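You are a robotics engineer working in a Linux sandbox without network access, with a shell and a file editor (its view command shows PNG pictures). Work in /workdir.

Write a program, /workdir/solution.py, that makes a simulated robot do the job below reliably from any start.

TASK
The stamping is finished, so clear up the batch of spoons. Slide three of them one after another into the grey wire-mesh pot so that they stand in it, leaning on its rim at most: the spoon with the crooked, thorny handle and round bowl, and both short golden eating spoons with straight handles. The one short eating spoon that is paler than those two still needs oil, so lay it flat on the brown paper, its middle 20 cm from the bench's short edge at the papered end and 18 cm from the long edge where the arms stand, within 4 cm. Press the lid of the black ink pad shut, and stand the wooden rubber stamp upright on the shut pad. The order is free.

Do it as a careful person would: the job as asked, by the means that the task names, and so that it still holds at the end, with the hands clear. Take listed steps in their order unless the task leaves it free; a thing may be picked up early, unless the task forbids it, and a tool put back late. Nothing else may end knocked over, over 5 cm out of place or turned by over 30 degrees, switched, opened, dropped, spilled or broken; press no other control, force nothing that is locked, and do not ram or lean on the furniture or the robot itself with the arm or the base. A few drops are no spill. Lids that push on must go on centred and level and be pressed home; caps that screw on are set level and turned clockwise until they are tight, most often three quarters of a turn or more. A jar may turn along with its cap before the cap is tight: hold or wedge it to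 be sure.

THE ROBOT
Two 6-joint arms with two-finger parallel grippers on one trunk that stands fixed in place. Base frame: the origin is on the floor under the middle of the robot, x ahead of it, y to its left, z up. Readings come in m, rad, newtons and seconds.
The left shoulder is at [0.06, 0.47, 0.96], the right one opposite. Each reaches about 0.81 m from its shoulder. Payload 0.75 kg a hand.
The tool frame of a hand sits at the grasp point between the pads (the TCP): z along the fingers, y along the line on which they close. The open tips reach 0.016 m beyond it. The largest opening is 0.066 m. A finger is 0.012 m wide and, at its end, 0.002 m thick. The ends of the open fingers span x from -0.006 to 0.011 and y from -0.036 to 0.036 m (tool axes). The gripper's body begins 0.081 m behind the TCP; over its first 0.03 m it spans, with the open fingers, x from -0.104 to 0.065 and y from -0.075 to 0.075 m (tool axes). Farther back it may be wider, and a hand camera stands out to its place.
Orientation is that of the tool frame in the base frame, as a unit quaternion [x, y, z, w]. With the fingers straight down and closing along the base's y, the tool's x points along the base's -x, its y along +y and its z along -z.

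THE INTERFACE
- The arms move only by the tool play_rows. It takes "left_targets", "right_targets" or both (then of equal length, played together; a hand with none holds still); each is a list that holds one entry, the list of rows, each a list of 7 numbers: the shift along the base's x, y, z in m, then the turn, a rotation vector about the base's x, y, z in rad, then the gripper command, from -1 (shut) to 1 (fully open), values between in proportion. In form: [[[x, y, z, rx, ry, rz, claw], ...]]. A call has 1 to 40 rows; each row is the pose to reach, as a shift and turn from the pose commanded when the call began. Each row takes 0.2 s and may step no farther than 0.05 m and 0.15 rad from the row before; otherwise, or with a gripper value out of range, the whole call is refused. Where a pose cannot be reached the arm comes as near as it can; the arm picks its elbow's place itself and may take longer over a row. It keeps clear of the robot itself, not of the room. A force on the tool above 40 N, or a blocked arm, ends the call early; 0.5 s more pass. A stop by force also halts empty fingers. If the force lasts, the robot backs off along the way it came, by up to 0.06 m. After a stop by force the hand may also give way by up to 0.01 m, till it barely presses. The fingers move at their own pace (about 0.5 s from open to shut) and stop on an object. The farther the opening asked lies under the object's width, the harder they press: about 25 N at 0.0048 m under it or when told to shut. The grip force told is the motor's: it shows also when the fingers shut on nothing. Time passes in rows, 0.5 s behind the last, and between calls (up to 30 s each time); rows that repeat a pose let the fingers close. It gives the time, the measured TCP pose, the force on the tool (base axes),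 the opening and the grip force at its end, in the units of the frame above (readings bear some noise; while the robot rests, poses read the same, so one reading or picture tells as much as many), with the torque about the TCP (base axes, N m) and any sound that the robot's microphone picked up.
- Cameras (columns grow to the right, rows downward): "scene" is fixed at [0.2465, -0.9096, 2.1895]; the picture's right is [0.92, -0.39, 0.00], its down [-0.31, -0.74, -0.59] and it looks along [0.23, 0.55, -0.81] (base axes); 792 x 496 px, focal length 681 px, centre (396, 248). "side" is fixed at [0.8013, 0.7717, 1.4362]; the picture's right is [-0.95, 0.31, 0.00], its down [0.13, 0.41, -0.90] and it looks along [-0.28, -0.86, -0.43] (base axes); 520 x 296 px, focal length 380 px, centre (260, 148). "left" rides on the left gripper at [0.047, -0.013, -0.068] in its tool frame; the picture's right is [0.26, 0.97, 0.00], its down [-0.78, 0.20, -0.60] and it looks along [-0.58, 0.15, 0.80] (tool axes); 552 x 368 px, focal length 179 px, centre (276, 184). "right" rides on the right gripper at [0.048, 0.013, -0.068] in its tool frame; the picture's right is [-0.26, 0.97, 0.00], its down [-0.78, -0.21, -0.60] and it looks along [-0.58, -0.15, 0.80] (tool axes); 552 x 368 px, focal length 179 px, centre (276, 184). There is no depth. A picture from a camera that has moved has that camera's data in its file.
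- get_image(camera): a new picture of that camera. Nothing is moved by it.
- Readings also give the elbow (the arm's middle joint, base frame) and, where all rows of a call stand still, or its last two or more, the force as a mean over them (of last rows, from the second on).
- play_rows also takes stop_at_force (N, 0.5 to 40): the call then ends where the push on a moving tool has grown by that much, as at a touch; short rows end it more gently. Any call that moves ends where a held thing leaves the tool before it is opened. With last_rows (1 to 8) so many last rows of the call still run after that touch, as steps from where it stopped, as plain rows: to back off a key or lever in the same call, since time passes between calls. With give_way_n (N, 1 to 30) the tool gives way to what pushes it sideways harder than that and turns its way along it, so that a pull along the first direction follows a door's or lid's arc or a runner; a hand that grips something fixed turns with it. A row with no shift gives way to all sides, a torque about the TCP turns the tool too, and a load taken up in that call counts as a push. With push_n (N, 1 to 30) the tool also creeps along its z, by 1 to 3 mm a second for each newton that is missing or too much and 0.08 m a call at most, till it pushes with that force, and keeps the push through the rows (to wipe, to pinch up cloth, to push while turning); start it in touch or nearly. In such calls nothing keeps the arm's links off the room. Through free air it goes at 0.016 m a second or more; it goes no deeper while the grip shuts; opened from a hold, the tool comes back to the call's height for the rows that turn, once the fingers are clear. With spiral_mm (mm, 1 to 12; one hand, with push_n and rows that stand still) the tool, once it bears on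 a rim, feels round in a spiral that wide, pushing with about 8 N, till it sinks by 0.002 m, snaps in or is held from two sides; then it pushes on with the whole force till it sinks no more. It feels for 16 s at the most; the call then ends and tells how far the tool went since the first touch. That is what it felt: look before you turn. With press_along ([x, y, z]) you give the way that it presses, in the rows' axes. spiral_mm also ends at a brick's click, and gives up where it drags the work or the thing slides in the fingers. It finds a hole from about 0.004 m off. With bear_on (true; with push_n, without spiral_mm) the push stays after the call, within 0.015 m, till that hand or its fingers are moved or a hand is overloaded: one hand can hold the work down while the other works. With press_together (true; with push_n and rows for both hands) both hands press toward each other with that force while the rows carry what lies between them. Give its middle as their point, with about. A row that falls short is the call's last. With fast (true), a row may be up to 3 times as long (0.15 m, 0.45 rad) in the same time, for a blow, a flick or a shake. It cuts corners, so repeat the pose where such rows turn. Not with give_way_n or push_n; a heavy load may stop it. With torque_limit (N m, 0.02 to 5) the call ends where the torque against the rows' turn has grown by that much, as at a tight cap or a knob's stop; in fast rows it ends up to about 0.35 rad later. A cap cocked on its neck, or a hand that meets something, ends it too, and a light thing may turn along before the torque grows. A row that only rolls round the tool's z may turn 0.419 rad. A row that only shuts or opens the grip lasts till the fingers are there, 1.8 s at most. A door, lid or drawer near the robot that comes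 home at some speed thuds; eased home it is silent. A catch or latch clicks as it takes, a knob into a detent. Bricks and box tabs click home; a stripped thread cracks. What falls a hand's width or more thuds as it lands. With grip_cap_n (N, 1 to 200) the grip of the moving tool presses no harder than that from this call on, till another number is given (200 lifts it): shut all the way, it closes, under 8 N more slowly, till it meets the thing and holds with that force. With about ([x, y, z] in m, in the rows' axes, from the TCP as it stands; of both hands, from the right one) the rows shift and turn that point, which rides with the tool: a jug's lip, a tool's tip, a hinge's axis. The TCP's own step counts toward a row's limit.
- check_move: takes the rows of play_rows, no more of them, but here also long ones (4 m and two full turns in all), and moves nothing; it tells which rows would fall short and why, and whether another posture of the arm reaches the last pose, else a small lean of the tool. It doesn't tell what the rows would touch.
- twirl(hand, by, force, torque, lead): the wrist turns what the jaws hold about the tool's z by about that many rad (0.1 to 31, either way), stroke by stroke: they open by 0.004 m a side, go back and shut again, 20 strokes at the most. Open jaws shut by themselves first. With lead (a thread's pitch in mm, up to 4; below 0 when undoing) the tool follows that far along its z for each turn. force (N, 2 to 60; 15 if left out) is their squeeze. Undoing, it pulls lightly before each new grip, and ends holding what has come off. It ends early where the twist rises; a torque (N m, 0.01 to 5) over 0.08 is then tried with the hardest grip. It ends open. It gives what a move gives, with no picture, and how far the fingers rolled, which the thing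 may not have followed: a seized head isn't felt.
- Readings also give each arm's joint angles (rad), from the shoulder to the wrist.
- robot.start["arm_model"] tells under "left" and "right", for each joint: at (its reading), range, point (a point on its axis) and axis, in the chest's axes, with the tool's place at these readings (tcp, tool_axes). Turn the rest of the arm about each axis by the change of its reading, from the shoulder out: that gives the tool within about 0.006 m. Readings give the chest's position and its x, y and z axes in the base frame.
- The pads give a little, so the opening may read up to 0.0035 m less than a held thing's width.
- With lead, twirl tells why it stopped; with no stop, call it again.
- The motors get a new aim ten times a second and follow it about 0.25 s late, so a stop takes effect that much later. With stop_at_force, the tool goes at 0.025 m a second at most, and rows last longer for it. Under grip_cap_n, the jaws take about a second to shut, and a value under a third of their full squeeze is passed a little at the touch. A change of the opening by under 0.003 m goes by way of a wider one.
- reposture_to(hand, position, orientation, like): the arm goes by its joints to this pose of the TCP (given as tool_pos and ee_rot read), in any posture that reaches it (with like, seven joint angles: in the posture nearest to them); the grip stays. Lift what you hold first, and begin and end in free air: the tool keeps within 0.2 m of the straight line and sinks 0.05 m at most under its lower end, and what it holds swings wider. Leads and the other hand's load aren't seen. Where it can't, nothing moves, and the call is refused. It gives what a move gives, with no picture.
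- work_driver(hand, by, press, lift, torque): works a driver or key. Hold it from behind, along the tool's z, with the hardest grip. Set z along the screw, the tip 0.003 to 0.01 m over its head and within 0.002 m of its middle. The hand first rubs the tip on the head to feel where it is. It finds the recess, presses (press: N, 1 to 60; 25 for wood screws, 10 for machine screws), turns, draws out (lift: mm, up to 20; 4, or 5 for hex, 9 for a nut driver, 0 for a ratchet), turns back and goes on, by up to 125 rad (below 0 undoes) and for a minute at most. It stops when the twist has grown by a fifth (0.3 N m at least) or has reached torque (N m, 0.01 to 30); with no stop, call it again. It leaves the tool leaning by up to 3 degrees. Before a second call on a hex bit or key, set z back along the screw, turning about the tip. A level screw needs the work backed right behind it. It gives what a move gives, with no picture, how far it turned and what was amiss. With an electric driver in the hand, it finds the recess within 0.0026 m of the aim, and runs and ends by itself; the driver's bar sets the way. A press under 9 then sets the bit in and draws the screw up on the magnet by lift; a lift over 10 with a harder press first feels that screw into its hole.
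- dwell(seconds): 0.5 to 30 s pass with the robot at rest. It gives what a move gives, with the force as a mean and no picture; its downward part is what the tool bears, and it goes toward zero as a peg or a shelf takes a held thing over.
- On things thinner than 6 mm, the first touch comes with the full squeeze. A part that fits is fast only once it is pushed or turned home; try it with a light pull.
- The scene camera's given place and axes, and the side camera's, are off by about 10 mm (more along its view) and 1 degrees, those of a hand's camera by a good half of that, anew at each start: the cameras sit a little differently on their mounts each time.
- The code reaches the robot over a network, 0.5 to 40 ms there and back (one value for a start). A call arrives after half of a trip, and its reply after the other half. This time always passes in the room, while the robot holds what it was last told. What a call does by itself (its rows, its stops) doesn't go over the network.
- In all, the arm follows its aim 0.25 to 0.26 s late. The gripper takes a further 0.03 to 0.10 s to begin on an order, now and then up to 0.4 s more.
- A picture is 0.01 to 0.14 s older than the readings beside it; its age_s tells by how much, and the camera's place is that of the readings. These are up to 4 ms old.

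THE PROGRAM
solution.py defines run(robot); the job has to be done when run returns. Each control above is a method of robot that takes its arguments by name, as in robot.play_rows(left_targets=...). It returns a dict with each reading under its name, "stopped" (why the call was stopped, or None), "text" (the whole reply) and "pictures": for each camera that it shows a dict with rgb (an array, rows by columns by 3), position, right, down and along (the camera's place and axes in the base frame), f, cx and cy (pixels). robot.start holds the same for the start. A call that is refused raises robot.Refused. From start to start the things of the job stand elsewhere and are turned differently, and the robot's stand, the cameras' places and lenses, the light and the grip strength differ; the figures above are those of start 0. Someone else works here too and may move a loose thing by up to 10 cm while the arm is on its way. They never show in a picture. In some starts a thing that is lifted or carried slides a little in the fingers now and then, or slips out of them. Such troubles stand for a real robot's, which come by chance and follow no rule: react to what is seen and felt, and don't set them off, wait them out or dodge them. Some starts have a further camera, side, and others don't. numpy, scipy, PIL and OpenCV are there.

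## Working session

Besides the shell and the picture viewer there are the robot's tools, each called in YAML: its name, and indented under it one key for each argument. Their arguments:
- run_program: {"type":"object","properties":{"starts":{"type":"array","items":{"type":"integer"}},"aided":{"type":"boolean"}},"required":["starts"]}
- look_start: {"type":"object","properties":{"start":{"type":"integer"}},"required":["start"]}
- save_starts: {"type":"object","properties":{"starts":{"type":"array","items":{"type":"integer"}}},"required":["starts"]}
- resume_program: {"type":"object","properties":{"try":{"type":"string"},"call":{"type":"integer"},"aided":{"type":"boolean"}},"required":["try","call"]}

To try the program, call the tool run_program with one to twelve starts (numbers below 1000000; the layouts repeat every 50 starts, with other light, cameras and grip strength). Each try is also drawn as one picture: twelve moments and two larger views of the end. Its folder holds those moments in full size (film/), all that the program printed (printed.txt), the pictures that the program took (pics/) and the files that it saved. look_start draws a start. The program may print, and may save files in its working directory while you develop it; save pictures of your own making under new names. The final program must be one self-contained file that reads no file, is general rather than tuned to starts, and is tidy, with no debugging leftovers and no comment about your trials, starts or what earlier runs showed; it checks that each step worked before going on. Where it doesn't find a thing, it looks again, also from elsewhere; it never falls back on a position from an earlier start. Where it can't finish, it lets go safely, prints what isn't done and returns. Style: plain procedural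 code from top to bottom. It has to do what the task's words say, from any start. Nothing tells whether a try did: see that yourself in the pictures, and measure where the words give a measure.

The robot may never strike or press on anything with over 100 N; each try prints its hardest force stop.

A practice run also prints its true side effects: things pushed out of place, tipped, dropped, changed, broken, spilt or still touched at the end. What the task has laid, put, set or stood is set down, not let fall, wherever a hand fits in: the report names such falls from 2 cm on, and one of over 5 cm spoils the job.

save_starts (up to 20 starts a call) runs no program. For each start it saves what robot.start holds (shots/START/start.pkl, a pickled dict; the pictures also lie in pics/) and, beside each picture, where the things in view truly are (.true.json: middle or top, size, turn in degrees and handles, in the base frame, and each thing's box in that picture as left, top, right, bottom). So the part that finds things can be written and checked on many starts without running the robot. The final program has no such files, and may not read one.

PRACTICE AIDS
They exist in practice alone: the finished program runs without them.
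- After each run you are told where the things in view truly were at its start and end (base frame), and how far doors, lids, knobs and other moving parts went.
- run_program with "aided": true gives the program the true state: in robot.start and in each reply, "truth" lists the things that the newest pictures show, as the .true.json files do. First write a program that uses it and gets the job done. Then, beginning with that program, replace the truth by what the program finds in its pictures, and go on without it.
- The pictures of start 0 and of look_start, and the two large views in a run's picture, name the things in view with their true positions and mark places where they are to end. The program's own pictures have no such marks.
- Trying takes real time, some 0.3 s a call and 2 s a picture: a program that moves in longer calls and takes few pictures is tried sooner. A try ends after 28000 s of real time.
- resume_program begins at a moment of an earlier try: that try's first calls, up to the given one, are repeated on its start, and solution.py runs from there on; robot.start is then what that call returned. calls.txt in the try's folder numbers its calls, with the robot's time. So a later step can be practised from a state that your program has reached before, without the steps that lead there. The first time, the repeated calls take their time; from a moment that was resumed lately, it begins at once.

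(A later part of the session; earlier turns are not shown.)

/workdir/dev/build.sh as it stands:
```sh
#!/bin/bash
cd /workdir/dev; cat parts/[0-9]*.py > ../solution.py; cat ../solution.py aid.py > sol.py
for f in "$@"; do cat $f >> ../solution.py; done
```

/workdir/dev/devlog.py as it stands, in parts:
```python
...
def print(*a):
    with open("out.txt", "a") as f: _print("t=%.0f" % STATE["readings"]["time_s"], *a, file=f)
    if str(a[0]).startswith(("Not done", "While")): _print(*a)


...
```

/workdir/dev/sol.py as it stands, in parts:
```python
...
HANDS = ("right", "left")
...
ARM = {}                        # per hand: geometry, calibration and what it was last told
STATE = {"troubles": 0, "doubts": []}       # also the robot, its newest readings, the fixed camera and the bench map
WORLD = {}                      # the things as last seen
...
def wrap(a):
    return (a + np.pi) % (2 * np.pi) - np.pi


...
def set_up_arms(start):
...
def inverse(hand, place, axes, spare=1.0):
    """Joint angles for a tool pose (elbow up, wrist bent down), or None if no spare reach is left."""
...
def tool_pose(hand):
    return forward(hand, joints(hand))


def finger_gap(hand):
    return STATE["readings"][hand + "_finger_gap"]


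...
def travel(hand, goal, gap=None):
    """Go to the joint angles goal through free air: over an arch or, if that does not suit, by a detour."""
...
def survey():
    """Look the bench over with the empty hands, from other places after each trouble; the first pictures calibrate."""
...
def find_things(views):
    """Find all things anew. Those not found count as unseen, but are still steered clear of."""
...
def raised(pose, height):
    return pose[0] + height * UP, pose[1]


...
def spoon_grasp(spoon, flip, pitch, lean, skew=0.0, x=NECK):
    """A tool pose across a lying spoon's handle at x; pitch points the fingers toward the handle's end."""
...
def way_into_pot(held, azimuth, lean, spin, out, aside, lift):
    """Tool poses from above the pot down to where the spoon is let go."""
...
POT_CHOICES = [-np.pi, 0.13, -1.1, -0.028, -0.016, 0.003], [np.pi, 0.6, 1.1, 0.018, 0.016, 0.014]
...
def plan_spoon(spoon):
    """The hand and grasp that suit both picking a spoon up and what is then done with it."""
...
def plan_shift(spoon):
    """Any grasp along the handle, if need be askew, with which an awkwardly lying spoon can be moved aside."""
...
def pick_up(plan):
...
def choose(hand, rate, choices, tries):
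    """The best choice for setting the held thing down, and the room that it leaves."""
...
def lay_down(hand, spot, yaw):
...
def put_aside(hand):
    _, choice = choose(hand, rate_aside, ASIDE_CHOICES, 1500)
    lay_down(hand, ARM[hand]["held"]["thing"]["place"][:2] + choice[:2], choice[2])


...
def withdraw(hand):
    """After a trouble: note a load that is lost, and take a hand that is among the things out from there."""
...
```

```bash
cd /workdir/dev; cat > /tmp/probe.py <<'E'


def rel(hand):
    t = [t for t in STATE["readings"].get("truth") or [] if t["name"].startswith("round")]
    place, axes = tool_pose(hand)
    return "%.1f%s" % (1000 * finger_gap(hand), np.round(1000 * axes.T @ (t[0]["centre"] - place)).astype(int).tolist() if t else "")


def run(robot):
    STATE["robot"], STATE["readings"] = robot, robot.start
    set_up_arms(robot.start)
    find_things(survey())
    spoon = WORLD["thorn spoon"]
    home, yaw0 = spoon["place"][:2].copy(), np.arctan2(*spoon["axes"][1::-1, 0])
    for k in range(12):
        x = (0.033, 0.027, 0.02)[k % 3]
        spoon_grasp.__defaults__ = (0.0, x)
        STATE["troubles"] = k
        out = []
        try:
            plan = plan_spoon(spoon)
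            hand = plan["hand"]
            out += ["x%.0f" % (1000 * x), "room %.0f" % (1000 * plan["room"]), np.round(plan["choice"], 2)]
            if plan["room"] < 0:
                plan = plan_shift(spoon); pick_up(plan); put_aside(plan["hand"]); out.append("aside")
                home, yaw0 = spoon["place"][:2].copy(), np.arctan2(*spoon["axes"][1::-1, 0])
            else:
                pick_up(plan); out.append(rel(hand))
                _, choice = choose(hand, rate_potting, POT_CHOICES, 900); STATE["readings"] = robot.dwell(seconds=3); out.append(rel(hand))
                way = way_into_pot(ARM[hand]["held"], *choice)
                travel(hand, inverse(hand, *raised(way[0], 0.01), 0.0)); out.append(rel(hand))
                STATE["readings"] = robot.dwell(seconds=5); out.append(rel(hand))
                thing = ARM[hand]["held"]["thing"]
                _set = let_go
                def noting(h, g): out.append(rel(h)); _set(h, g)
                globals()["let_go"] = noting
                try: lay_down(hand, home, wrap(yaw0 - np.arctan2(*thing["axes"][1::-1, 0])))
                finally: globals()["let_go"] = _set
        except Trouble as e:
            out.append(str(e)[-70:-40] if "left the" in str(e) else str(e)[:50])
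            for _ in range(3):
                try:
                    for hand in HANDS: withdraw(hand)
                    if ARM["right"]["held"]: put_aside("right")
                    find_things(survey()); break
                except Trouble: pass
        print(*out)
E
./build.sh /tmp/probe.py
```

```text
(no output)
```

run_program:
  starts: [39,43]
  aided: true

```text
start 39: the program ran to its end; ended at 707 s after 383 calls; force stops 0; side effects: none; picture: runs/038_start39/film.png
truly, at the start (base frame, m): round thorn spoon middle [0.581, -0.17, 0.889], turned 162.0 degrees; brush pot top [0.391, -0.133, 0.884], turned 174.0 degrees; finished eating spoon middle [0.49, 0.06, 0.886], turned 0.0 degrees; finished eating spoon middle [0.49, -0.26, 0.886], turned 0.0 degrees; sanded eating spoon middle [0.49, -0.32, 0.886], turned 0.0 degrees; papered oiling area top [0.73, -0.12, 0.88], turned 90.0 degrees; ink pad lid middle [0.489, 0.091, 0.924], turned to 100.5 degrees (shut 0.0, open 180.0); rubber stamp middle [0.37, 0.274, 0.919], turned -13.0 degrees; ink pad middle [0.495, 0.14, 0.887], turned 172.0 degrees; brush pot middle [0.391, -0.133, 0.929], turned 174.0 degrees; oil pump middle [0.475, 0.4, 1.074], slid to -0.0 (shut 0.0, open 0.013)
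truly, at the end (base frame, m): round thorn spoon middle [0.578, -0.172, 0.889], turned 161.0 degrees; brush pot top [0.391, -0.137, 0.884], turned 174.0 degrees; finished eating spoon middle [0.489, 0.057, 0.886], turned 0.0 degrees; finished eating spoon middle [0.49, -0.265, 0.886], turned 1.0 degrees; sanded eating spoon middle [0.491, -0.327, 0.886], turned 2.0 degrees; papered oiling area top [0.73, -0.12, 0.88], turned 90.0 degrees; ink pad lid middle [0.489, 0.092, 0.924], turned to 100.5 degrees (shut 0.0, open 180.0); rubber stamp middle [0.37, 0.274, 0.919], turned -13.0 degrees; ink pad middle [0.495, 0.141, 0.887], turned 173.0 degrees; brush pot middle [0.391, -0.137, 0.929], turned 174.0 degrees; square spatula middle [0.746, -0.083, 0.887], turned -176.0 degrees; oil-stained kraft paper middle [0.727, -0.141, 0.88]; oil pump middle [0.475, 0.4, 1.074], slid to -0.0 (shut 0.0, open 0.013); oil jar middle [0.685, 0.073, 0.912], turned 52.0 degrees; long cooking spoon middle [0.88, -0.162, 0.888], turned 173.0 degrees; long flared spatula middle [0.876, -0.234, 0.886], turned -179.0 degrees
truly, parts that move: ink pad lid turns from 0 (shut) to 180 (open) degrees: 100.5 at the start, 100.5 to 100.5 on the way, 100.5 at the end; oil pump slides from 0 (shut) to 13 (open) mm: -0 at the start, -0 to -0 on the way, -0 at the end
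x33 room 27 [ 0.69  0.31 -0.06] 13.4[-19, 7, 18] 13.3[-19, 7, 19] 11.8[-25, -2, 15] 11.5[-25, -2, 15] 10.0[-15, 14, 16]
x27 room 27 [ 0.68  0.31 -0.05] 10.5[-15, 13, 17] 10.4[-16, 13, 16] 9.7[-23, 0, 14] 8.9[-22, 0, 14] 9.3[-15, 17, 14]
x20 room 27 [ 0.6   0.34 -0.05] 7.6[-7, 17, 16] 7.6[-7, 18, 15] 7.6[-16, 0, 15] 7.6[-15, 0, 15] 7.6[-7, 18, 14]
x33 room 27 [ 0.3   0.31 -0.04] 13.7[-21, 11, 18] 13.7[-21, 10, 18] 10.0[-25, -2, 14] 10.0[-24, -3, 14] 10.1[-15, 16, 17]
x27 room 27 [ 0.59  0.32 -0.05] 10.5[-14, 16, 17] 10.4[-14, 15, 17] 9.9[-25, -2, 16] 9.9[-25, -2, 15] 9.2[-14, 17, 15]
x20 room 27 [ 0.66  0.34 -0.06] 7.2[-7, 16, 14] 7.2[-7, 17, 12] 7.4[-16, 0, 13] 7.4[-16, -1, 13] 7.4[-8, 16, 12]
x33 room 27 [ 0.08  0.29 -0.04] 12.3[-18, 6, 17] 12.2[-18, 7, 16] 12.1[-24, 0, 15] 11.7[-24, 0, 16] 10.7[-17, 8, 18]
x27 room 27 [ 0.9   0.31 -0.06] 9.6[-15, 10, 17] 9.6[-15, 9, 17] 8.5[-17, 6, 17] 8.5[-17, 7, 16] 8.5[-11, 12, 16]
x20 room 26 [ 0.12  0.33 -0.05] 7.6[-7, 10, 15] 7.6[-8, 11, 15] 7.6[-15, 5, 15] 7.6[-15, 5, 14] 6.7[-5, 11, 14]
x33 room 28 [ 0.21  0.28 -0.05] 12.0[-18, 6, 18] 11.9[-17, 7, 18] 11.8[-25, 0, 16] 11.6[-25, 0, 17] 8.6[-13, 12, 17]
x27 room 27 [ 0.44  0.29 -0.04] 9.5[-14, 9, 16] 9.5[-14, 10, 16] 9.5[-21, 4, 15] 9.5[-20, 4, 14] 9.5[-14, 11, 15]
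x20 room 26 [ 0.7   0.35 -0.07] 6.9[-5, 11, 15] 6.9[-6, 11, 14] 6.9[-12, 5, 15] 6.9[-11, 5, 14] 6.9[-6, 12, 13]

start 43: the program ran to its end; ended at 753 s after 407 calls; force stops 1, the hardest at 40 N; side effects: none; picture: runs/038_start43/film.png
truly, at the start (base frame, m): round thorn spoon middle [0.581, -0.12, 0.889], turned 162.0 degrees; brush pot top [0.372, -0.027, 0.884], turned 33.0 degrees; finished eating spoon middle [0.523, 0.091, 0.886], turned -178.0 degrees; finished eating spoon middle [0.49, -0.21, 0.886], turned 0.0 degrees; sanded eating spoon middle [0.49, -0.27, 0.886], turned 0.0 degrees; papered oiling area top [0.73, -0.07, 0.88], turned 90.0 degrees; ink pad lid middle [0.512, 0.216, 0.924], turned to 100.5 degrees (shut 0.0, open 180.0); rubber stamp middle [0.321, 0.143, 0.919], turned 88.0 degrees; ink pad middle [0.533, 0.261, 0.887], turned 154.0 degrees; brush pot middle [0.372, -0.027, 0.929], turned 33.0 degrees; oil pump middle [0.475, 0.45, 1.074], slid to -0.0 (shut 0.0, open 0.013)
truly, at the end (base frame, m): round thorn spoon middle [0.582, -0.122, 0.889], turned 164.0 degrees; brush pot top [0.369, -0.032, 0.884], turned 33.0 degrees; finished eating spoon middle [0.52, 0.086, 0.886], turned -178.0 degrees; finished eating spoon middle [0.488, -0.215, 0.886], turned 0.0 degrees; sanded eating spoon middle [0.488, -0.276, 0.886], turned 0.0 degrees; papered oiling area top [0.73, -0.07, 0.88], turned 90.0 degrees; ink pad lid middle [0.512, 0.216, 0.924], turned to 100.5 degrees (shut 0.0, open 180.0); rubber stamp middle [0.321, 0.143, 0.919], turned 88.0 degrees; ink pad middle [0.533, 0.261, 0.887], turned 154.0 degrees; square spatula middle [0.743, -0.035, 0.887], turned -176.0 degrees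; oil-stained kraft paper middle [0.725, -0.094, 0.88]; brush pot middle [0.369, -0.032, 0.929], turned 33.0 degrees; oil pump middle [0.475, 0.45, 1.074], slid to -0.0 (shut 0.0, open 0.013); oil jar middle [0.683, 0.121, 0.912], turned 52.0 degrees; long cooking spoon middle [0.878, -0.114, 0.888], turned 173.0 degrees; long flared spatula middle [0.874, -0.186, 0.886], turned -179.0 degrees
truly, parts that move: ink pad lid turns from 0 (shut) to 180 (open) degrees: 100.5 at the start, 100.5 to 100.5 on the way, 100.5 at the end; oil pump slides from 0 (shut) to 13 (open) mm: -0 at the start, -0 to -0 on the way, -0 at the end
x33 room 23 [ 0.38  0.46 -0.12] 10.5[0, 13, 54] 0.0[5, 14, 65] e held thing left the tool; th
x27 room 23 [ 1.    0.46 -0.09] 10.2[-17, 11, 23] 10.3[-17, 12, 23] 10.3[-16, 3, 22] 10.2[-16, 3, 22] 9.2[-14, 13, 23]
x20 room 22 [ 0.94  0.5  -0.12] 7.7[-9, 12, 19] 7.7[-10, 11, 20] 6.7[-4, 6, 18] 6.7[-6, 7, 19] 5.9[-4, 13, 21]
x33 room 23 [ 0.46  0.47 -0.1 ] 16.4[-23, 4, 26] 16.6[-23, 4, 26] 16.2[-21, -2, 26] 15.8[-21, -3, 26] 15.4[-21, 4, 26]
x27 room 20 [ 0.75  0.55 -0.16] 9.1[-14, 10, 24] 9.0[-14, 10, 23] 7.3[-7, 9, 24] 7.3[-6, 8, 23] 4.5[0, 11, 23]
x20 room 22 [ 0.52  0.49 -0.14] 6.9[-7, 12, 19] 6.9[-6, 12, 19] 6.9[-5, 8, 20] 6.9[-6, 8, 19] 6.9[-7, 13, 21]
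x33 room 24 [ 0.53  0.44 -0.09] 15.9[-23, 2, 25] 15.6[-23, 2, 26] 15.6[-22, 0, 26] 15.2[-22, -1, 26] 14.8[-22, 4, 25]
x27 room 21 [ 0.55  0.53 -0.18] 9.4[-14, 7, 26] 9.4[-15, 7, 24] 9.1[-9, 11, 24] 9.1[-10, 11, 24] 7.8[-10, 11, 26]
x20 room 22 [ 0.35  0.49 -0.1 ] 7.1[-9, 9, 20] 7.1[-9, 8, 20] 6.4[-4, 10, 19] 6.4[-4, 10, 19] 5.1[-3, 9, 24]
x33 room 23 [ 0.6   0.47 -0.1 ] a move of the right arm ended early: stopped in ro
x27 room 22 [ 0.68  0.48 -0.13] 8.7[-15, 11, 23] 8.7[-14, 10, 23] 8.7[-13, 8, 24] 8.7[-13, 8, 23] 8.6[-11, 12, 26]
x20 room 22 [ 0.76  0.5  -0.13] 7.7[-9, 10, 24] 7.7[-10, 10, 25] 7.7[-7, 10, 25] 7.7[-7, 11, 24] 7.7[-8, 12, 24]
```

```bash
cd /workdir/dev; sed -i 's/x = (0.033, 0.027, 0.02)\[k % 3\]/x = 0.004/; s/for k in range(12)/for k in range(7)/' /tmp/probe.py; ./build.sh /tmp/probe.py
```

```text
(no output)
```

run_program:
  starts: [43,136]
  aided: true

```text
start 43: the program ran to its end; ended at 777 s after 377 calls; force stops 0; side effects: none; picture: runs/039_start43/film.png
truly, at the start (base frame, m): round thorn spoon middle [0.581, -0.12, 0.889], turned 162.0 degrees; brush pot top [0.372, -0.027, 0.884], turned 33.0 degrees; finished eating spoon middle [0.523, 0.091, 0.886], turned -178.0 degrees; finished eating spoon middle [0.49, -0.21, 0.886], turned 0.0 degrees; sanded eating spoon middle [0.49, -0.27, 0.886], turned 0.0 degrees; papered oiling area top [0.73, -0.07, 0.88], turned 90.0 degrees; ink pad lid middle [0.512, 0.216, 0.924], turned to 100.5 degrees (shut 0.0, open 180.0); rubber stamp middle [0.321, 0.143, 0.919], turned 88.0 degrees; ink pad middle [0.533, 0.261, 0.887], turned 154.0 degrees; brush pot middle [0.372, -0.027, 0.929], turned 33.0 degrees; oil pump middle [0.475, 0.45, 1.074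], slid to -0.0 (shut 0.0, open 0.013)
truly, at the end (base frame, m): round thorn spoon middle [0.489, -0.127, 0.889], turned -175.0 degrees; brush pot top [0.372, -0.033, 0.884], turned 34.0 degrees; finished eating spoon middle [0.524, 0.09, 0.886], turned 179.0 degrees; finished eating spoon middle [0.493, -0.221, 0.886], turned -3.0 degrees; sanded eating spoon middle [0.492, -0.275, 0.886], turned 1.0 degrees; papered oiling area top [0.73, -0.07, 0.88], turned 90.0 degrees; ink pad lid middle [0.512, 0.216, 0.924], turned to 100.5 degrees (shut 0.0, open 180.0); rubber stamp middle [0.321, 0.143, 0.919], turned 88.0 degrees; ink pad middle [0.533, 0.261, 0.887], turned 154.0 degrees; oil pump middle [0.475, 0.45, 1.074], slid to -0.0 (shut 0.0, open 0.013); warming plate plug middle [0.365, 0.71, 0.975], turned 90.0 degrees; warming plate cord middle [0.401, 0.662, 0.894]; brush pot middle [0.372, -0.033, 0.929], turned 34.0 degrees
truly, parts that move: ink pad lid turns from 0 (shut) to 180 (open) degrees: 100.5 at the start, 100.5 to 100.5 on the way, 100.5 at the end; oil pump slides from 0 (shut) to 13 (open) mm: -0 at the start, -0 to -0 on the way, -0 at the end
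x4 room 18 [ 0.64  0.45 -0.07] 11.5[0, 14, 13] 11.4[1, 14, 13] 11.4[4, 7, 13] 11.4[4, 6, 14] 11.4[1, 15, 11]
x4 room 18 [ 0.57  0.51 -0.11] 12.2[0, 15, 14] 12.1[1, 14, 14] 12.2[2, 6, 15] 12.2[4, 5, 14] 11.5[2, 16, 15]
x4 room 18 [ 0.13  0.51 -0.1 ] 11.8[1, 14, 13] 11.8[0, 15, 13] 11.5[6, 6, 15] 11.5[6, 6, 15] e held thing left the tool; th
x4 room 17 [ 0.31  0.64 -0.18] 11.5[5, 15, 15] 11.5[5, 14, 16] 11.3[5, 5, 19] 11.3[6, 5, 19] e held thing left the tool; th
x4 room 16 [-0.58  0.25  0.03] 10.6[7, -6, 4] 10.6[7, -5, 3] 10.6[-1, -5, 1] 10.6[-2, -5, 2] the right arm cannot reach its goal
x4 room 16 [-0.52  0.12  0.02] 11.8[9, -11, 10] 11.8[9, -11, 10] 11.8[5, -6, 9] 11.8[4, -5, 9] the right arm cannot reach its goal
x4 room 16 [-0.73  0.22  0.02] 12.1[10, -11, 12] 12.1[11, -12, 11] 12.2[4, -6, 12] 12.2[5, -7, 12] the right arm cannot reach its goal

start 136: the program ran to its end; ended at 789 s after 395 calls; force stops 0; side effects: none; picture: runs/039_start136/film.png
truly, at the start (base frame, m): round thorn spoon middle [0.631, -0.17, 0.889], turned 162.0 degrees; brush pot top [0.433, -0.101, 0.884], turned 0.0 degrees; finished eating spoon middle [0.526, 0.049, 0.886], turned -157.0 degrees; finished eating spoon middle [0.54, -0.26, 0.886], turned 0.0 degrees; sanded eating spoon middle [0.54, -0.32, 0.886], turned 0.0 degrees; papered oiling area top [0.78, -0.12, 0.88], turned 90.0 degrees; ink pad lid middle [0.371, 0.196, 0.924], turned to 100.5 degrees (shut 0.0, open 180.0); rubber stamp middle [0.374, 0.086, 0.919], turned -75.0 degrees; ink pad middle [0.418, 0.212, 0.887], turned 109.0 degrees; brush pot middle [0.433, -0.101, 0.929], turned 0.0 degrees; oil pump middle [0.525, 0.4, 1.074], slid to -0.0 (shut 0.0, open 0.013)
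truly, at the end (base frame, m): round thorn spoon middle [0.441, -0.196, 0.887], turned -140.0 degrees; brush pot top [0.433, -0.09, 0.884], turned -1.0 degrees; finished eating spoon middle [0.528, 0.057, 0.886], turned -158.0 degrees; finished eating spoon middle [0.536, -0.251, 0.886], turned -1.0 degrees; sanded eating spoon middle [0.534, -0.314, 0.886], turned 3.0 degrees; papered oiling area top [0.78, -0.12, 0.88], turned 90.0 degrees; ink pad lid middle [0.371, 0.196, 0.924], turned to 100.5 degrees (shut 0.0, open 180.0); rubber stamp middle [0.374, 0.086, 0.919], turned -75.0 degrees; ink pad middle [0.418, 0.212, 0.887], turned 109.0 degrees; oil pump middle [0.525, 0.4, 1.074], slid to -0.0 (shut 0.0, open 0.013); warming plate plug middle [0.415, 0.66, 0.975], turned 90.0 degrees; warming plate cord middle [0.451, 0.612, 0.894]; brush pot middle [0.433, -0.09, 0.929], turned -1.0 degrees
truly, parts that move: ink pad lid turns from 0 (shut) to 180 (open) degrees: 100.5 at the start, 100.5 to 100.5 on the way, 100.5 at the end; oil pump slides from 0 (shut) to 13 (open) mm: -0 at the start, -0 to -0 on the way, -0 at the end
x4 room 19 [ 0.08  0.53 -0.07] 12.2[2, 10, 12] 12.2[3, 11, 12] 11.9[1, 5, 11] 11.9[1, 5, 12] 11.4[-1, 10, 11]
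x4 room 18 [ 0.23  0.55 -0.11] 12.1[3, 12, 11] 12.1[3, 12, 11] 11.4[1, 4, 17] 11.4[1, 3, 17] e held thing left the tool; th
x4 room 16 [0.51 0.54 0.02] 12.4[-3, -6, 16] 12.4[-3, -7, 17] a move of the right arm ended early: right hand ou
x4 room 16 [-0.43  0.46 -0.05] 13.2[10, 8, 16] 13.1[10, 9, 15] 13.1[3, 6, 15] 13.1[2, 6, 16] a move of the right arm ended early: right hand ou
x4 room 13 [ 0.64  0.41 -0.01] 12.6[-4, -3, 14] 12.6[-4, -4, 13] 12.5[4, -7, 17] 12.5[4, -7, 16] the right arm cannot reach its goal
x4 room 15 [0.79 0.45 0.01] 12.4[0, -7, 13] 12.4[1, -7, 14] 12.4[4, -7, 13] 12.4[4, -8, 14] the right arm cannot reach its goal
x4 room 15 [ 0.51  0.43 -0.01] 12.4[0, -7, 13] 12.4[0, -7, 14] 12.4[4, -9, 14] 12.4[4, -8, 14] the right arm cannot reach its goal
```

```bash
cd /workdir/dev; python3 - <<'E'
s=open('/tmp/probe.py').read()
s=s.replace("x = 0.004","x = (0.027, 0.02)[k % 2]").replace("range(7)","range(10)")
s=s.replace('''    set_up_arms(robot.start)
''','''    set_up_arms(robot.start)
    class Capped:
        Refused, get_image = robot.Refused, staticmethod(robot.get_image)
        @staticmethod
        def play_rows(**k):
            return robot.play_rows(grip_cap_n=10, **k)
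    STATE["robot"] = Capped
''').replace('''return "%.1f%s" % (1000 * finger_gap(hand),''','''return "%.1f/%.0fN%s" % (1000 * finger_gap(hand), STATE["readings"][hand + "_grasp_force"],''')
open('/tmp/probe.py','w').write(s)
E
./build.sh /tmp/probe.py
```

```text
(no output)
```

run_program:
  starts: [43]
  aided: true

```text
start 43: the program ran to its end; ended at 770 s after 398 calls; force stops 0; side effects: none; picture: runs/040_start43/film.png
truly, at the start (base frame, m): round thorn spoon middle [0.581, -0.12, 0.889], turned 162.0 degrees; brush pot top [0.372, -0.027, 0.884], turned 33.0 degrees; finished eating spoon middle [0.523, 0.091, 0.886], turned -178.0 degrees; finished eating spoon middle [0.49, -0.21, 0.886], turned 0.0 degrees; sanded eating spoon middle [0.49, -0.27, 0.886], turned 0.0 degrees; papered oiling area top [0.73, -0.07, 0.88], turned 90.0 degrees; ink pad lid middle [0.512, 0.216, 0.924], turned to 100.5 degrees (shut 0.0, open 180.0); rubber stamp middle [0.321, 0.143, 0.919], turned 88.0 degrees; ink pad middle [0.533, 0.261, 0.887], turned 154.0 degrees; brush pot middle [0.372, -0.027, 0.929], turned 33.0 degrees; oil pump middle [0.475, 0.45, 1.074], slid to -0.0 (shut 0.0, open 0.013)
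truly, at the end (base frame, m): round thorn spoon middle [0.582, -0.121, 0.889], turned 164.0 degrees; brush pot top [0.369, -0.035, 0.884], turned 33.0 degrees; finished eating spoon middle [0.518, 0.084, 0.886], turned -178.0 degrees; finished eating spoon middle [0.487, -0.217, 0.886], turned 0.0 degrees; sanded eating spoon middle [0.487, -0.278, 0.886], turned 1.0 degrees; papered oiling area top [0.73, -0.07, 0.88], turned 90.0 degrees; ink pad lid middle [0.512, 0.216, 0.924], turned to 100.5 degrees (shut 0.0, open 180.0); rubber stamp middle [0.321, 0.143, 0.919], turned 88.0 degrees; ink pad middle [0.533, 0.261, 0.887], turned 154.0 degrees; square spatula middle [0.741, -0.036, 0.887], turned -176.0 degrees; oil-stained kraft paper middle [0.724, -0.095, 0.88]; brush pot middle [0.369, -0.035, 0.929], turned 33.0 degrees; oil pump middle [0.475, 0.45, 1.074], slid to -0.0 (shut 0.0, open 0.013); oil jar middle [0.682, 0.12, 0.912], turned 52.0 degrees; long cooking spoon middle [0.878, -0.114, 0.888], turned 173.0 degrees; long flared spatula middle [0.874, -0.186, 0.886], turned -178.0 degrees
truly, parts that move: ink pad lid turns from 0 (shut) to 180 (open) degrees: 100.5 at the start, 100.5 to 100.5 on the way, 100.5 at the end; oil pump slides from 0 (shut) to 13 (open) mm: -0 at the start, -0 to -0 on the way, -0 at the end
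x27 room 22 [ 0.36  0.49 -0.13] 9.9/15N[-17, 12, 22] 9.9/15N[-16, 13, 23] 9.9/15N[-14, 3, 22] 9.9/15N[-15, 3, 22] 8.9/12N[-13, 15, 24]
x20 room 22 [ 0.09  0.49 -0.12] 9.3/9N[-13, 15, 22] 9.3/9N[-12, 15, 22] 9.3/9N[-12, 4, 22] 9.3/10N[-12, 4, 22] 9.3/9N[-12, 16, 21]
x27 room 22 [ 0.11  0.48 -0.11] e held thing left the tool; th
x20 room 23 [ 0.47  0.48 -0.12] 6.8/19N[-8, 14, 19] 6.8/18N[-8, 14, 18] 6.8/19N[-5, 5, 18] 6.7/18N[-5, 6, 18] 6.8/20N[-7, 15, 18]
x27 room 23 [ 0.14  0.46 -0.11] e held thing left the tool; th
x20 room 22 [ 0.57  0.48 -0.16] 9.3/10N[-15, 11, 24] 9.3/10N[-15, 11, 25] 9.3/10N[-11, 8, 26] 9.3/10N[-12, 8, 25] 4.7/11N[0, 11, 23] a move of the right arm ended early: right hand ou
x27 room 23 [ 0.56  0.48 -0.13] 13.3/0N[0, 3, 62] 0.0/20N[3, 1, 67] e held thing left the tool; th
x20 room 22 [ 0.65  0.49 -0.16] 8.8/8N[-13, 12, 18] 8.8/9N[-14, 11, 20] 8.8/8N[-9, 9, 18] 8.8/9N[-8, 9, 19] 6.9/19N[-7, 13, 19]
x27 room 22 [ 0.4   0.48 -0.12] 13.5/8N[-20, 4, 25] 13.4/8N[-20, 4, 25] 13.4/8N[-18, 3, 25] 13.4/8N[-17, 3, 24] 13.0/10N[-20, 7, 24]
x20 room 22 [ 0.42  0.5  -0.18] 8.3/20N[-11, 9, 25] 8.3/20N[-12, 9, 26] 7.2/16N[-4, 11, 24] 7.2/17N[-5, 10, 25] 7.3/17N[-8, 10, 26]
```

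```bash
cd /workdir/dev && ls -la . parts && cat build.sh && ./build.sh && cmp ../solution.py v2_clean.py && echo same && wc -l ../solution.py
```

```text
.:
total 13272
drwxr-xr-x 3 agent agent    4096 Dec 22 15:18 .
drwxr-xr-x 7 agent agent    4096 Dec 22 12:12 ..
-rw-r--r-- 1 agent agent    1504 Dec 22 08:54 aid.py
-rw-r--r-- 1 agent agent    3387 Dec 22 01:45 aided1.py
-rwxr-xr-x 1 agent agent     151 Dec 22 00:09 build.sh
-rw-r--r-- 1 agent agent    1248 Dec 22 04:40 chk.py
-rw-r--r-- 1 agent agent 6097898 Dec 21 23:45 close.pkl
-rw-r--r-- 1 agent agent     306 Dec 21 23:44 closeup.py
-rw-r--r-- 1 agent agent    1143 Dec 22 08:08 data.py
-rw-r--r-- 1 agent agent    5984 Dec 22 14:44 devlog.py
-rw-r--r-- 1 agent agent    1503 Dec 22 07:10 drop.py
-rw-r--r-- 1 agent agent     155 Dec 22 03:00 ed.py
-rw-r--r-- 1 agent agent     200 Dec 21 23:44 finger.npy
-rw-r--r-- 1 agent agent    3970 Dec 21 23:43 fingerfit.py
-rw-r--r-- 1 agent agent    1861 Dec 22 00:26 fit2.py
-rw-r--r-- 1 agent agent    1972 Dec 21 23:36 fiterr.py
-rw-r--r-- 1 agent agent     627 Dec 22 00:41 fr.py
-rw-r--r-- 1 agent agent     539 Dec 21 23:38 fric.py
-rw-r--r-- 1 agent agent    1077 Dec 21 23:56 fric2.py
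-rw-r--r-- 1 agent agent    1494 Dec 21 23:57 fric3.py
-rw-r--r-- 1 agent agent 1005818 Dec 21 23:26 gt.pkl
-rw-r--r-- 1 agent agent    2458 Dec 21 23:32 gthand.py
-rw-r--r-- 1 agent agent    3838 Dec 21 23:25 gtmap.py
-rw-r--r-- 1 agent agent    1469 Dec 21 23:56 hull.py
-rw-r--r-- 1 agent agent 2480336 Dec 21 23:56 hull0.npy
-rw-r--r-- 1 agent agent 3564608 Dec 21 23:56 hull1.npy
-rw-r--r-- 1 agent agent    1081 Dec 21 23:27 kin.py
-rw-r--r-- 1 agent agent     562 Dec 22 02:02 mv.py
drwxr-xr-x 2 agent agent    4096 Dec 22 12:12 parts
-rw-r--r-- 1 agent agent    3426 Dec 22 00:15 phys1.py
-rw-r--r-- 1 agent agent    3834 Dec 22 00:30 phys2.py
-rw-r--r-- 1 agent agent    1315 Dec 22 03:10 rep.py
-rw-r--r-- 1 agent agent     448 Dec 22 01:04 show.py
-rw-r--r-- 1 agent agent     989 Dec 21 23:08 show_truth.py
-rw-r--r-- 1 agent agent   86574 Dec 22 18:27 sol.py
-rw-r--r-- 1 agent agent    3682 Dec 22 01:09 survey_opt.py
-rw-r--r-- 1 agent agent     805 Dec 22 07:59 t_bottle.py
-rw-r--r-- 1 agent agent    1478 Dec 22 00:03 t_cal.py
-rw-r--r-- 1 agent agent    1054 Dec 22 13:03 t_find.py
-rw-r--r-- 1 agent agent    1119 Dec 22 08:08 t_later.py
-rw-r--r-- 1 agent agent    1898 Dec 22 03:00 t_order.py
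-rw-r--r-- 1 agent agent    1051 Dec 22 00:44 t_plan.py
-rw-r--r-- 1 agent agent    3697 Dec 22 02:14 t_ref.py
-rw-r--r-- 1 agent agent    1333 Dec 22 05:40 t_travel.py
-rw-r--r-- 1 agent agent     459 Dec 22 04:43 tl.py
-rw-r--r-- 1 agent agent    1596 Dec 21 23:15 util.py
-rw-r--r-- 1 agent agent   77605 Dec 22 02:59 v1_with_devlog.py
-rw-r--r-- 1 agent agent   85070 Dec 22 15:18 v2_clean.py

parts:
total 108
drwxr-xr-x 2 agent agent  4096 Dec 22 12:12 .
drwxr-xr-x 3 agent agent  4096 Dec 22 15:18 ..
-rw-r--r-- 1 agent agent  7182 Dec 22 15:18 10_head.py
-rw-r--r-- 1 agent agent 11918 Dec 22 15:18 20_camera.py
-rw-r--r-- 1 agent agent  7653 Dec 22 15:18 25_shapes.py
-rw-r--r-- 1 agent agent  7911 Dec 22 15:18 30_move.py
-rw-r--r-- 1 agent agent  2271 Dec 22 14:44 35_survey.py
-rw-r--r-- 1 agent agent  9848 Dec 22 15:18 40_fit.py
-rw-r--r-- 1 agent agent 13297 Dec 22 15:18 45_find.py
-rw-r--r-- 1 agent agent 11957 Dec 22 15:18 50_plan.py
-rw-r--r-- 1 agent agent  8586 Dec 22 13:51 60_steps.py
-rw-r--r-- 1 agent agent  4447 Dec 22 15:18 70_main.py
#!/bin/bash
cd /workdir/dev; cat parts/[0-9]*.py > ../solution.py; cat ../solution.py aid.py > sol.py
for f in "$@"; do cat $f >> ../solution.py; done
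same
1865 ../solution.py
```

```bash
cd /workdir/dev && cat parts/10_head.py parts/30_move.py
```

```text
"""Clear up the spoons, shut the ink pad and stand the stamp on it.

The hands first calibrate themselves against the texture of the bench top. All things are then
found by fitting their shapes to the pictures, and each step is planned for reach and clearance,
carried out and checked. Lengths are in metres, angles in radians, places in the base frame.
"""
import itertools

import cv2
import numpy as np
from scipy.spatial.distance import cdist
from scipy.spatial.transform import Rotation

HANDS = ("right", "left")
BENCH_Z = 0.88
UP = np.array([0.0, 0.0, 1.0])
OPEN_GAP = 0.066
TIP = 0.016                     # how far the fingertips reach beyond the TCP
PINCH = np.array([0.0035, 0.0, 0.009])      # where in the tool frame the pads hold a small thing

ARM = {}                        # per hand: geometry, calibration and what it was last told
STATE = {"troubles": 0, "doubts": []}       # also the robot, its newest readings, the fixed camera and the bench map
WORLD = {}                      # the things as last seen


class Trouble(Exception):
    """A step did not work out; the main loop looks again and decides anew."""


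class Cramped(Trouble):
    """The held thing cannot be brought to its place with this grasp."""


# ---------------------------------------------------------------- geometry

def rot_z(a):
    c, s = np.cos(a), np.sin(a)
    return np.array([[c, -s, 0.0], [s, c, 0.0], [0.0, 0.0, 1.0]])


def rot_y(a):
    c, s = np.cos(a), np.sin(a)
    return np.array([[c, 0.0, s], [0.0, 1.0, 0.0], [-s, 0.0, c]])


def rot_x(a):
    c, s = np.cos(a), np.sin(a)
    return np.array([[1.0, 0.0, 0.0], [0.0, c, -s], [0.0, s, c]])


def rot_vec(v):
    return cv2.Rodrigues(np.asarray(v, float))[0]


def turn_between(a, b):
    """The rotation vector that takes the axes a to the axes b."""
    return Rotation.from_matrix(b @ a.T).as_rotvec()


def wrap(a):
    return (a + np.pi) % (2 * np.pi) - np.pi


def length(v):
    return np.linalg.norm(v, axis=-1)


def on_bench(xy, height=0.0):
    return np.array([xy[0], xy[1], BENCH_Z + height])


def tool_axes(azimuth, tilt, roll=0.0):
    """Fingers down, tilted so that they point toward the azimuth, then rolled about themselves."""
    return rot_z(azimuth) @ rot_y(np.pi - tilt) @ rot_z(roll)


def robust_fit(residuals, guess, expected, spread, scales):
    """Gauss-Newton fit of x near expected +- spread; residuals beyond each scale in turn count less."""
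    x = np.array(guess, float)
    for scale in scales:
        r = residuals(x)
        jac = np.stack([(residuals(x + 1e-5 * e) - r).ravel() / 1e-5 for e in np.eye(len(x))], 1)
        weight = np.repeat(1 / (1 + (length(r) / scale) ** 2) ** 2, r.shape[1]) / scale ** 2
        normal = jac.T @ (jac * weight[:, None]) + np.diag(1 / spread ** 2)
        x -= np.linalg.solve(normal, jac.T @ (weight * r.ravel()) + (x - expected) / spread ** 2)
    return x


def evolve(worths, low, high, tries, rounds):
    """Search a box at random, then breed the best finds; worths rates many points. Gives the best worth and point."""
    random = np.random.default_rng(STATE["troubles"])
    points = random.uniform(low, high, (tries, len(low)))
    values = worths(points)
    keep = np.argsort(-values)[:24]
    points, values = points[keep], values[keep]
    for _ in range(rounds):
        leads = points[np.argsort(-values)[random.integers(4, size=len(keep))]]
        steps = 0.6 * (leads - points + random.permutation(points) - random.permutation(points))
        trials = np.clip(points + steps * (random.random(points.shape) < 0.8), low, high)
        new = worths(trials)
        points[new > values] = trials[new > values]
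        values = np.maximum(values, new)
    return values.max(), points[values.argmax()]


# ---------------------------------------------------------------- kinematics

JOINTS = [0, 1, 3, 4, 5, 6]     # the readings list a dummy joint in third place


def set_up_arms(start):
    for hand in HANDS:
        model = start["arm_model"][hand]
        point = np.array(model["point"])
        upper = point[3] - point[1]
        ARM[hand] = {
            "shoulder": point[1] + start["chest position"],
            "mirror": np.sign(model["axis"][0][2]),
            "upper": length(upper),
            "bend": np.arcsin(np.cross(UP, upper) @ model["axis"][1] / length(upper)) - model["at"][1],
            "fore": length(point[5] - point[3]),
            "tool": length(model["tcp"] - point[5]),
            "range": np.array(model["range"])[JOINTS],
            "offset": np.zeros(6),          # true joint angles less their readings
            "slack": np.zeros(6),           # where in its friction band each joint stands, -1 to 1
            "sag": np.zeros(6),             # shift and turn from the tool's pose as read to its command
            "grip": 1.0,
            "held": None,
        }
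        ARM[hand]["told"] = forward(hand, read_joints(hand))


def arm_chain(hand, q):
    """Elbow, wrist, TCP and tool axes at the joint angles q."""
    arm = ARM[hand]
    waist = rot_z(arm["mirror"] * q[0])
    forearm = waist @ rot_y(q[1] + q[2])
    axes = forearm @ rot_z(arm["mirror"] * q[3]) @ rot_y(q[4]) @ rot_z(arm["mirror"] * q[5])
    elbow = arm["shoulder"] + arm["upper"] * (waist @ rot_y(q[1] + arm["bend"])[:, 2])
    wrist = elbow + arm["fore"] * forearm[:, 2]
    return elbow, wrist, wrist + arm["tool"] * axes[:, 2], axes


def forward(hand, q):
    return arm_chain(hand, q)[2:]


def wrist_reach(hand, q):
    """How far the wrist stands out from the waist's axis; close to that axis the arm cannot follow a tool pose."""
    arm = ARM[hand]
    return arm["upper"] * np.sin(q[1] + arm["bend"]) + arm["fore"] * np.sin(q[1] + q[2])


def inverse(hand, place, axes, spare=1.0):
    """Joint angles for a tool pose (elbow up, wrist bent down), or None if no spare reach is left."""
    arm = ARM[hand]
    w = place - arm["tool"] * axes[:, 2] - arm["shoulder"]
    cos_elbow = (w @ w - arm["upper"] ** 2 - arm["fore"] ** 2) / (2 * arm["upper"] * arm["fore"])
    if abs(cos_elbow) > 0.98 - 0.03 * spare:
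        return None
    elbow = np.arccos(cos_elbow)
    azimuth = np.arctan2(w[1], w[0])
    lean = np.arctan2(np.hypot(w[0], w[1]), w[2]) - np.arctan2(
        arm["fore"] * np.sin(elbow), arm["upper"] + arm["fore"] * cos_elbow)
    m = (rot_z(azimuth) @ rot_y(lean + elbow)).T @ axes
    q = np.array([azimuth, lean - arm["bend"], elbow + arm["bend"], np.arctan2(m[1, 2], m[0, 2]),
                  np.arccos(np.clip(m[2, 2], -1, 1)), np.arctan2(m[2, 1], -m[2, 0])])
    q[[0, 3, 5]] *= arm["mirror"]
    reading = q - arm["offset"]
    to_limit = min((reading - arm["range"][:, 0]).min(), (arm["range"][:, 1] - reading).min())
    return q if min(to_limit, q[4] - 0.2, 2.8 - abs(q[3])) > 0.04 + 0.1 * spare else None


def other_hand(hand):
    return HANDS[1 - HANDS.index(hand)]


def read_joints(hand):
    return np.array(STATE["readings"][hand + "_joint angles"])[JOINTS]


def joints(hand):
    return read_joints(hand) + ARM[hand]["offset"]


def tool_pose(hand):
    return forward(hand, joints(hand))


def finger_gap(hand):
    return STATE["readings"][hand + "_finger_gap"]


# ---------------------------------------------------------------- moving

FRICTION = np.array([0.0025, 0.018, 0.01, 0.004, 0.005, 0.003])    # how far each joint trails its command
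REST = np.array([0.5, -0.46, 1.68, 0.0, 1.93, 0.0])


def steps_between(hand, a, b, shift, turn):
    """Joint angles from a (left out) to b, in steps that move the tool by shift and turn at most."""
    path = np.array([a, b])
    while True:
        places, axes = (np.array(column) for column in zip(*(forward(hand, q) for q in path)))
        angles = np.arccos(np.clip(((axes[1:] * axes[:-1]).sum((1, 2)) - 1) / 2, -1, 1))
        excess = max(length(np.diff(places, axis=0)).max() / shift, angles.max() / turn)
        if excess <= 1:
            return list(path[1:])
        path = np.linspace(a, b, int((len(path) - 1) * excess) + 2)


def poses_between(a, b, shift, turn):
    """Tool poses along the straight line from a (left out) to b, in steps of shift and turn at most."""
    whole = turn_between(a[1], b[1])
    count = int(max(length(b[0] - a[0]) / shift, length(whole) / turn)) + 1
    return [(a[0] + share * (b[0] - a[0]), rot_vec(share * whole) @ a[1]) for share in np.arange(1, count + 1) / count]


def poses_along(way, shift, turn):
    return [pose for a, b in zip(way, way[1:]) for pose in poses_between(a, b, shift, turn)]


def led(hand, reading):
    """The tool pose with each joint led by its friction and by the arm's weight."""
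    elbow, wrist = (length((point - ARM[hand]["shoulder"])[:2]) for point in arm_chain(hand, reading)[:2])
    weight = np.array([0, wrist, wrist - elbow, 0, 0, 0])
    return forward(hand, reading + ARM[hand]["slack"] * FRICTION - 0.04 * weight)


def command_for(hand, reading):
    """The tool pose to ask for so that the joints come to these readings."""
    place, axes = led(hand, reading)
    return place + ARM[hand]["sag"][:3], rot_vec(ARM[hand]["sag"][3:]) @ axes


def send(hand, commands):
    """Play tool poses as rows. An early end is a trouble, unless it is for a thing that has already been let go."""
    arm = ARM[hand]
    while commands:
        place, axes = arm["told"]
        commands = poses_along([arm["told"]] + commands, 0.049, 0.135)
        rows = []
        while len(rows) < min(len(commands), 40) and (not rows or length(rows[-1][3:6]) < 1.3):
            goal, goal_axes = commands[len(rows)]
            rows.append([float(v) for v in (*(goal - place), *turn_between(axes, goal_axes), arm["grip"])])
        reply = STATE["readings"] = STATE["robot"].play_rows(**{hand + "_targets": [rows]})
        played, arm["told"] = len(rows), commands[len(rows) - 1]
        ended = reply["stopped"] or next((line for line in reply["text"].splitlines() if "out of reach" in line), None)
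        if ended:
            arm.update(told=forward(hand, read_joints(hand)), slack=np.zeros(6), sag=np.zeros(6))
            if arm["held"] or "left the tool" not in ended:
                raise Trouble("a move of the %s arm ended early: %s" % (hand, ended))
            played = np.argmin([length(pose[0] - arm["told"][0]) for pose in commands[:played]]) + 1
        commands = commands[played:]


def follow(hand, path, touching=False):
    """Move through true joint angles; in free air, learn from where the move ends how far the arm now sags."""
    arm = ARM[hand]
    commands = []
    for before, q in zip([joints(hand)] + path, path):
        arm["slack"] = np.clip(arm["slack"] + (q - before) / 0.002, -1, 1)
        commands.append(command_for(hand, q - arm["offset"]))
    send(hand, commands)
    if not touching:
        place, axes = led(hand, read_joints(hand))
        arm["sag"] = np.r_[arm["told"][0] - place, turn_between(axes, arm["told"][1])]


def path_through(hand, way, step):
    """Joint angles along straight lines from where the tool is through these tool poses."""
    path = [inverse(hand, *pose, 0.0) for pose in poses_along([tool_pose(hand)] + way, step, 4 * step)]
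    if any(q is None for q in path):
        raise Trouble("the %s arm cannot reach its goal" % hand)
    return path


def glide(hand, place, axes, step=0.009, touching=False):
    """Move the tool along a straight line, by step a row."""
    follow(hand, path_through(hand, [(place, axes)], step), touching)


def lower(hand, place, axes):
    """Come down to a tool pose in ever shorter moves, which take up the joints' play. False if it lands early."""
    arm = ARM[hand]
    free_sag = arm["sag"]
    for height in (0.022, 0.009, 0, 0, 0):
        glide(hand, place + height * UP, axes, 0.006)
        miss = tool_pose(hand)[0] - place - height * UP
        if miss[2] > 0.004 and free_sag[2] - arm["sag"][2] > 0.009:
            arm["sag"] = free_sag
            return False
        if height == 0 and -0.002 < miss[2] < 0.0012 and length(miss) < 0.004:
            break
    return True


def set_gap(hand, gap):
    ARM[hand]["grip"] = 2 * gap / OPEN_GAP - 1
    send(hand, [ARM[hand]["told"]] * 2)


def hand_spheres(hand):
    """The spheres of an arm and its load where they now are."""
    return loaded_spheres(hand, joints(hand), finger_gap(hand))


def way_through(hand, corners, turn):
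    return corners[:1] + [q for a, b in zip(corners, corners[1:]) for q in steps_between(hand, a, b, 0.04, turn)]


def rate_way(hand, corners, gap, obstacles):
    """A way's worth and spare room. It should keep high, and a load near the direct line, since it might fall."""
    path = way_through(hand, corners, 0.3)
    balls = np.array([loaded_spheres(hand, q, gap) for q in path])
    rooms, heights = np.array([(room_between(pose, obstacles), height_of(pose)) for pose in balls]).T
    tips = balls[:, 0, :3]
    from_ends = length(tips[:, None] - tips[[0, -1]])
    wanted = np.minimum((rooms[[0, -1]] + 0.15 * from_ends).min(1), 0.03)
    reaches = np.array([wrist_reach(hand, q) for q in path])
    lacking = max((wanted - rooms).max(), 0.4 * (min(*heights[[0, -1]], 0.09) - heights.min()),
                  0.4 * (min(*reaches[[0, -1]], 0.08) - reaches.min()))
    aside = cdist(tips[:, :2], np.linspace(*tips[[0, -1], :2], 20)).min(1).max()
    straying = aside + tips[:, 2].max() - tips[[0, -1], 2].max() if ARM[hand]["held"] else 0
    return -lacking - 0.1 * max(straying - 0.05, 0), rooms.min() - min(*rooms[[0, -1]], 0.004)


def travel(hand, goal, gap=None):
    """Go to the joint angles goal through free air: over an arch or, if that does not suit, by a detour."""
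    if goal is None:
        raise Trouble("the %s arm cannot reach its goal" % hand)
    start = joints(hand)
    obstacles = np.vstack([thing_spheres(), hand_spheres(other_hand(hand))])

    def rate(x):
        return rate_way(hand, [start, x[:6], x[6:], goal], max(finger_gap(hand), gap or 0), obstacles)

    options = []
    for rise, share in itertools.product(np.arange(0, 0.61, 0.1), (0.35, 0.0)):
        corners = start + np.outer((share, 1 - share), goal - start)
        corners[:, 1] -= np.clip(corners[:, 1] - REST[1] + 0.1, 0, rise)
        options.append((*rate(corners.ravel()), corners.ravel()))
        if options[-1][0] > -0.002:
            break
    if max(worth for worth, _, _ in options) < -0.008:
        low, high = np.minimum(start, goal), np.maximum(start, goal)
        low = np.clip((-3, -0.9, 0.5, -2.6, 0.35, -2.9), low - (0.3, 0.7, 0.4, 0.2, 0.5, 0.2), low)
        high = np.clip((3, 1.0, 2.2, 2.6, 2.0, 2.9), high, high + 0.3)
        options.append(best_choice(rate, np.tile(low, 2), np.tile(high, 2), 360))
    _, spare, corners = max(options, key=lambda option: option[0])
    if spare < -0.005:
        raise Trouble("no free way was found for the %s arm" % hand)
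    if gap is not None:
        ARM[hand]["grip"] = 2 * gap / OPEN_GAP - 1
    path = way_through(hand, [start, corners[:6], corners[6:], goal], 0.125)
    follow(hand, [start + share * (path[1] - start) for share in (0.1, 0.45)] + path[1:] + [goal] * 2)
```

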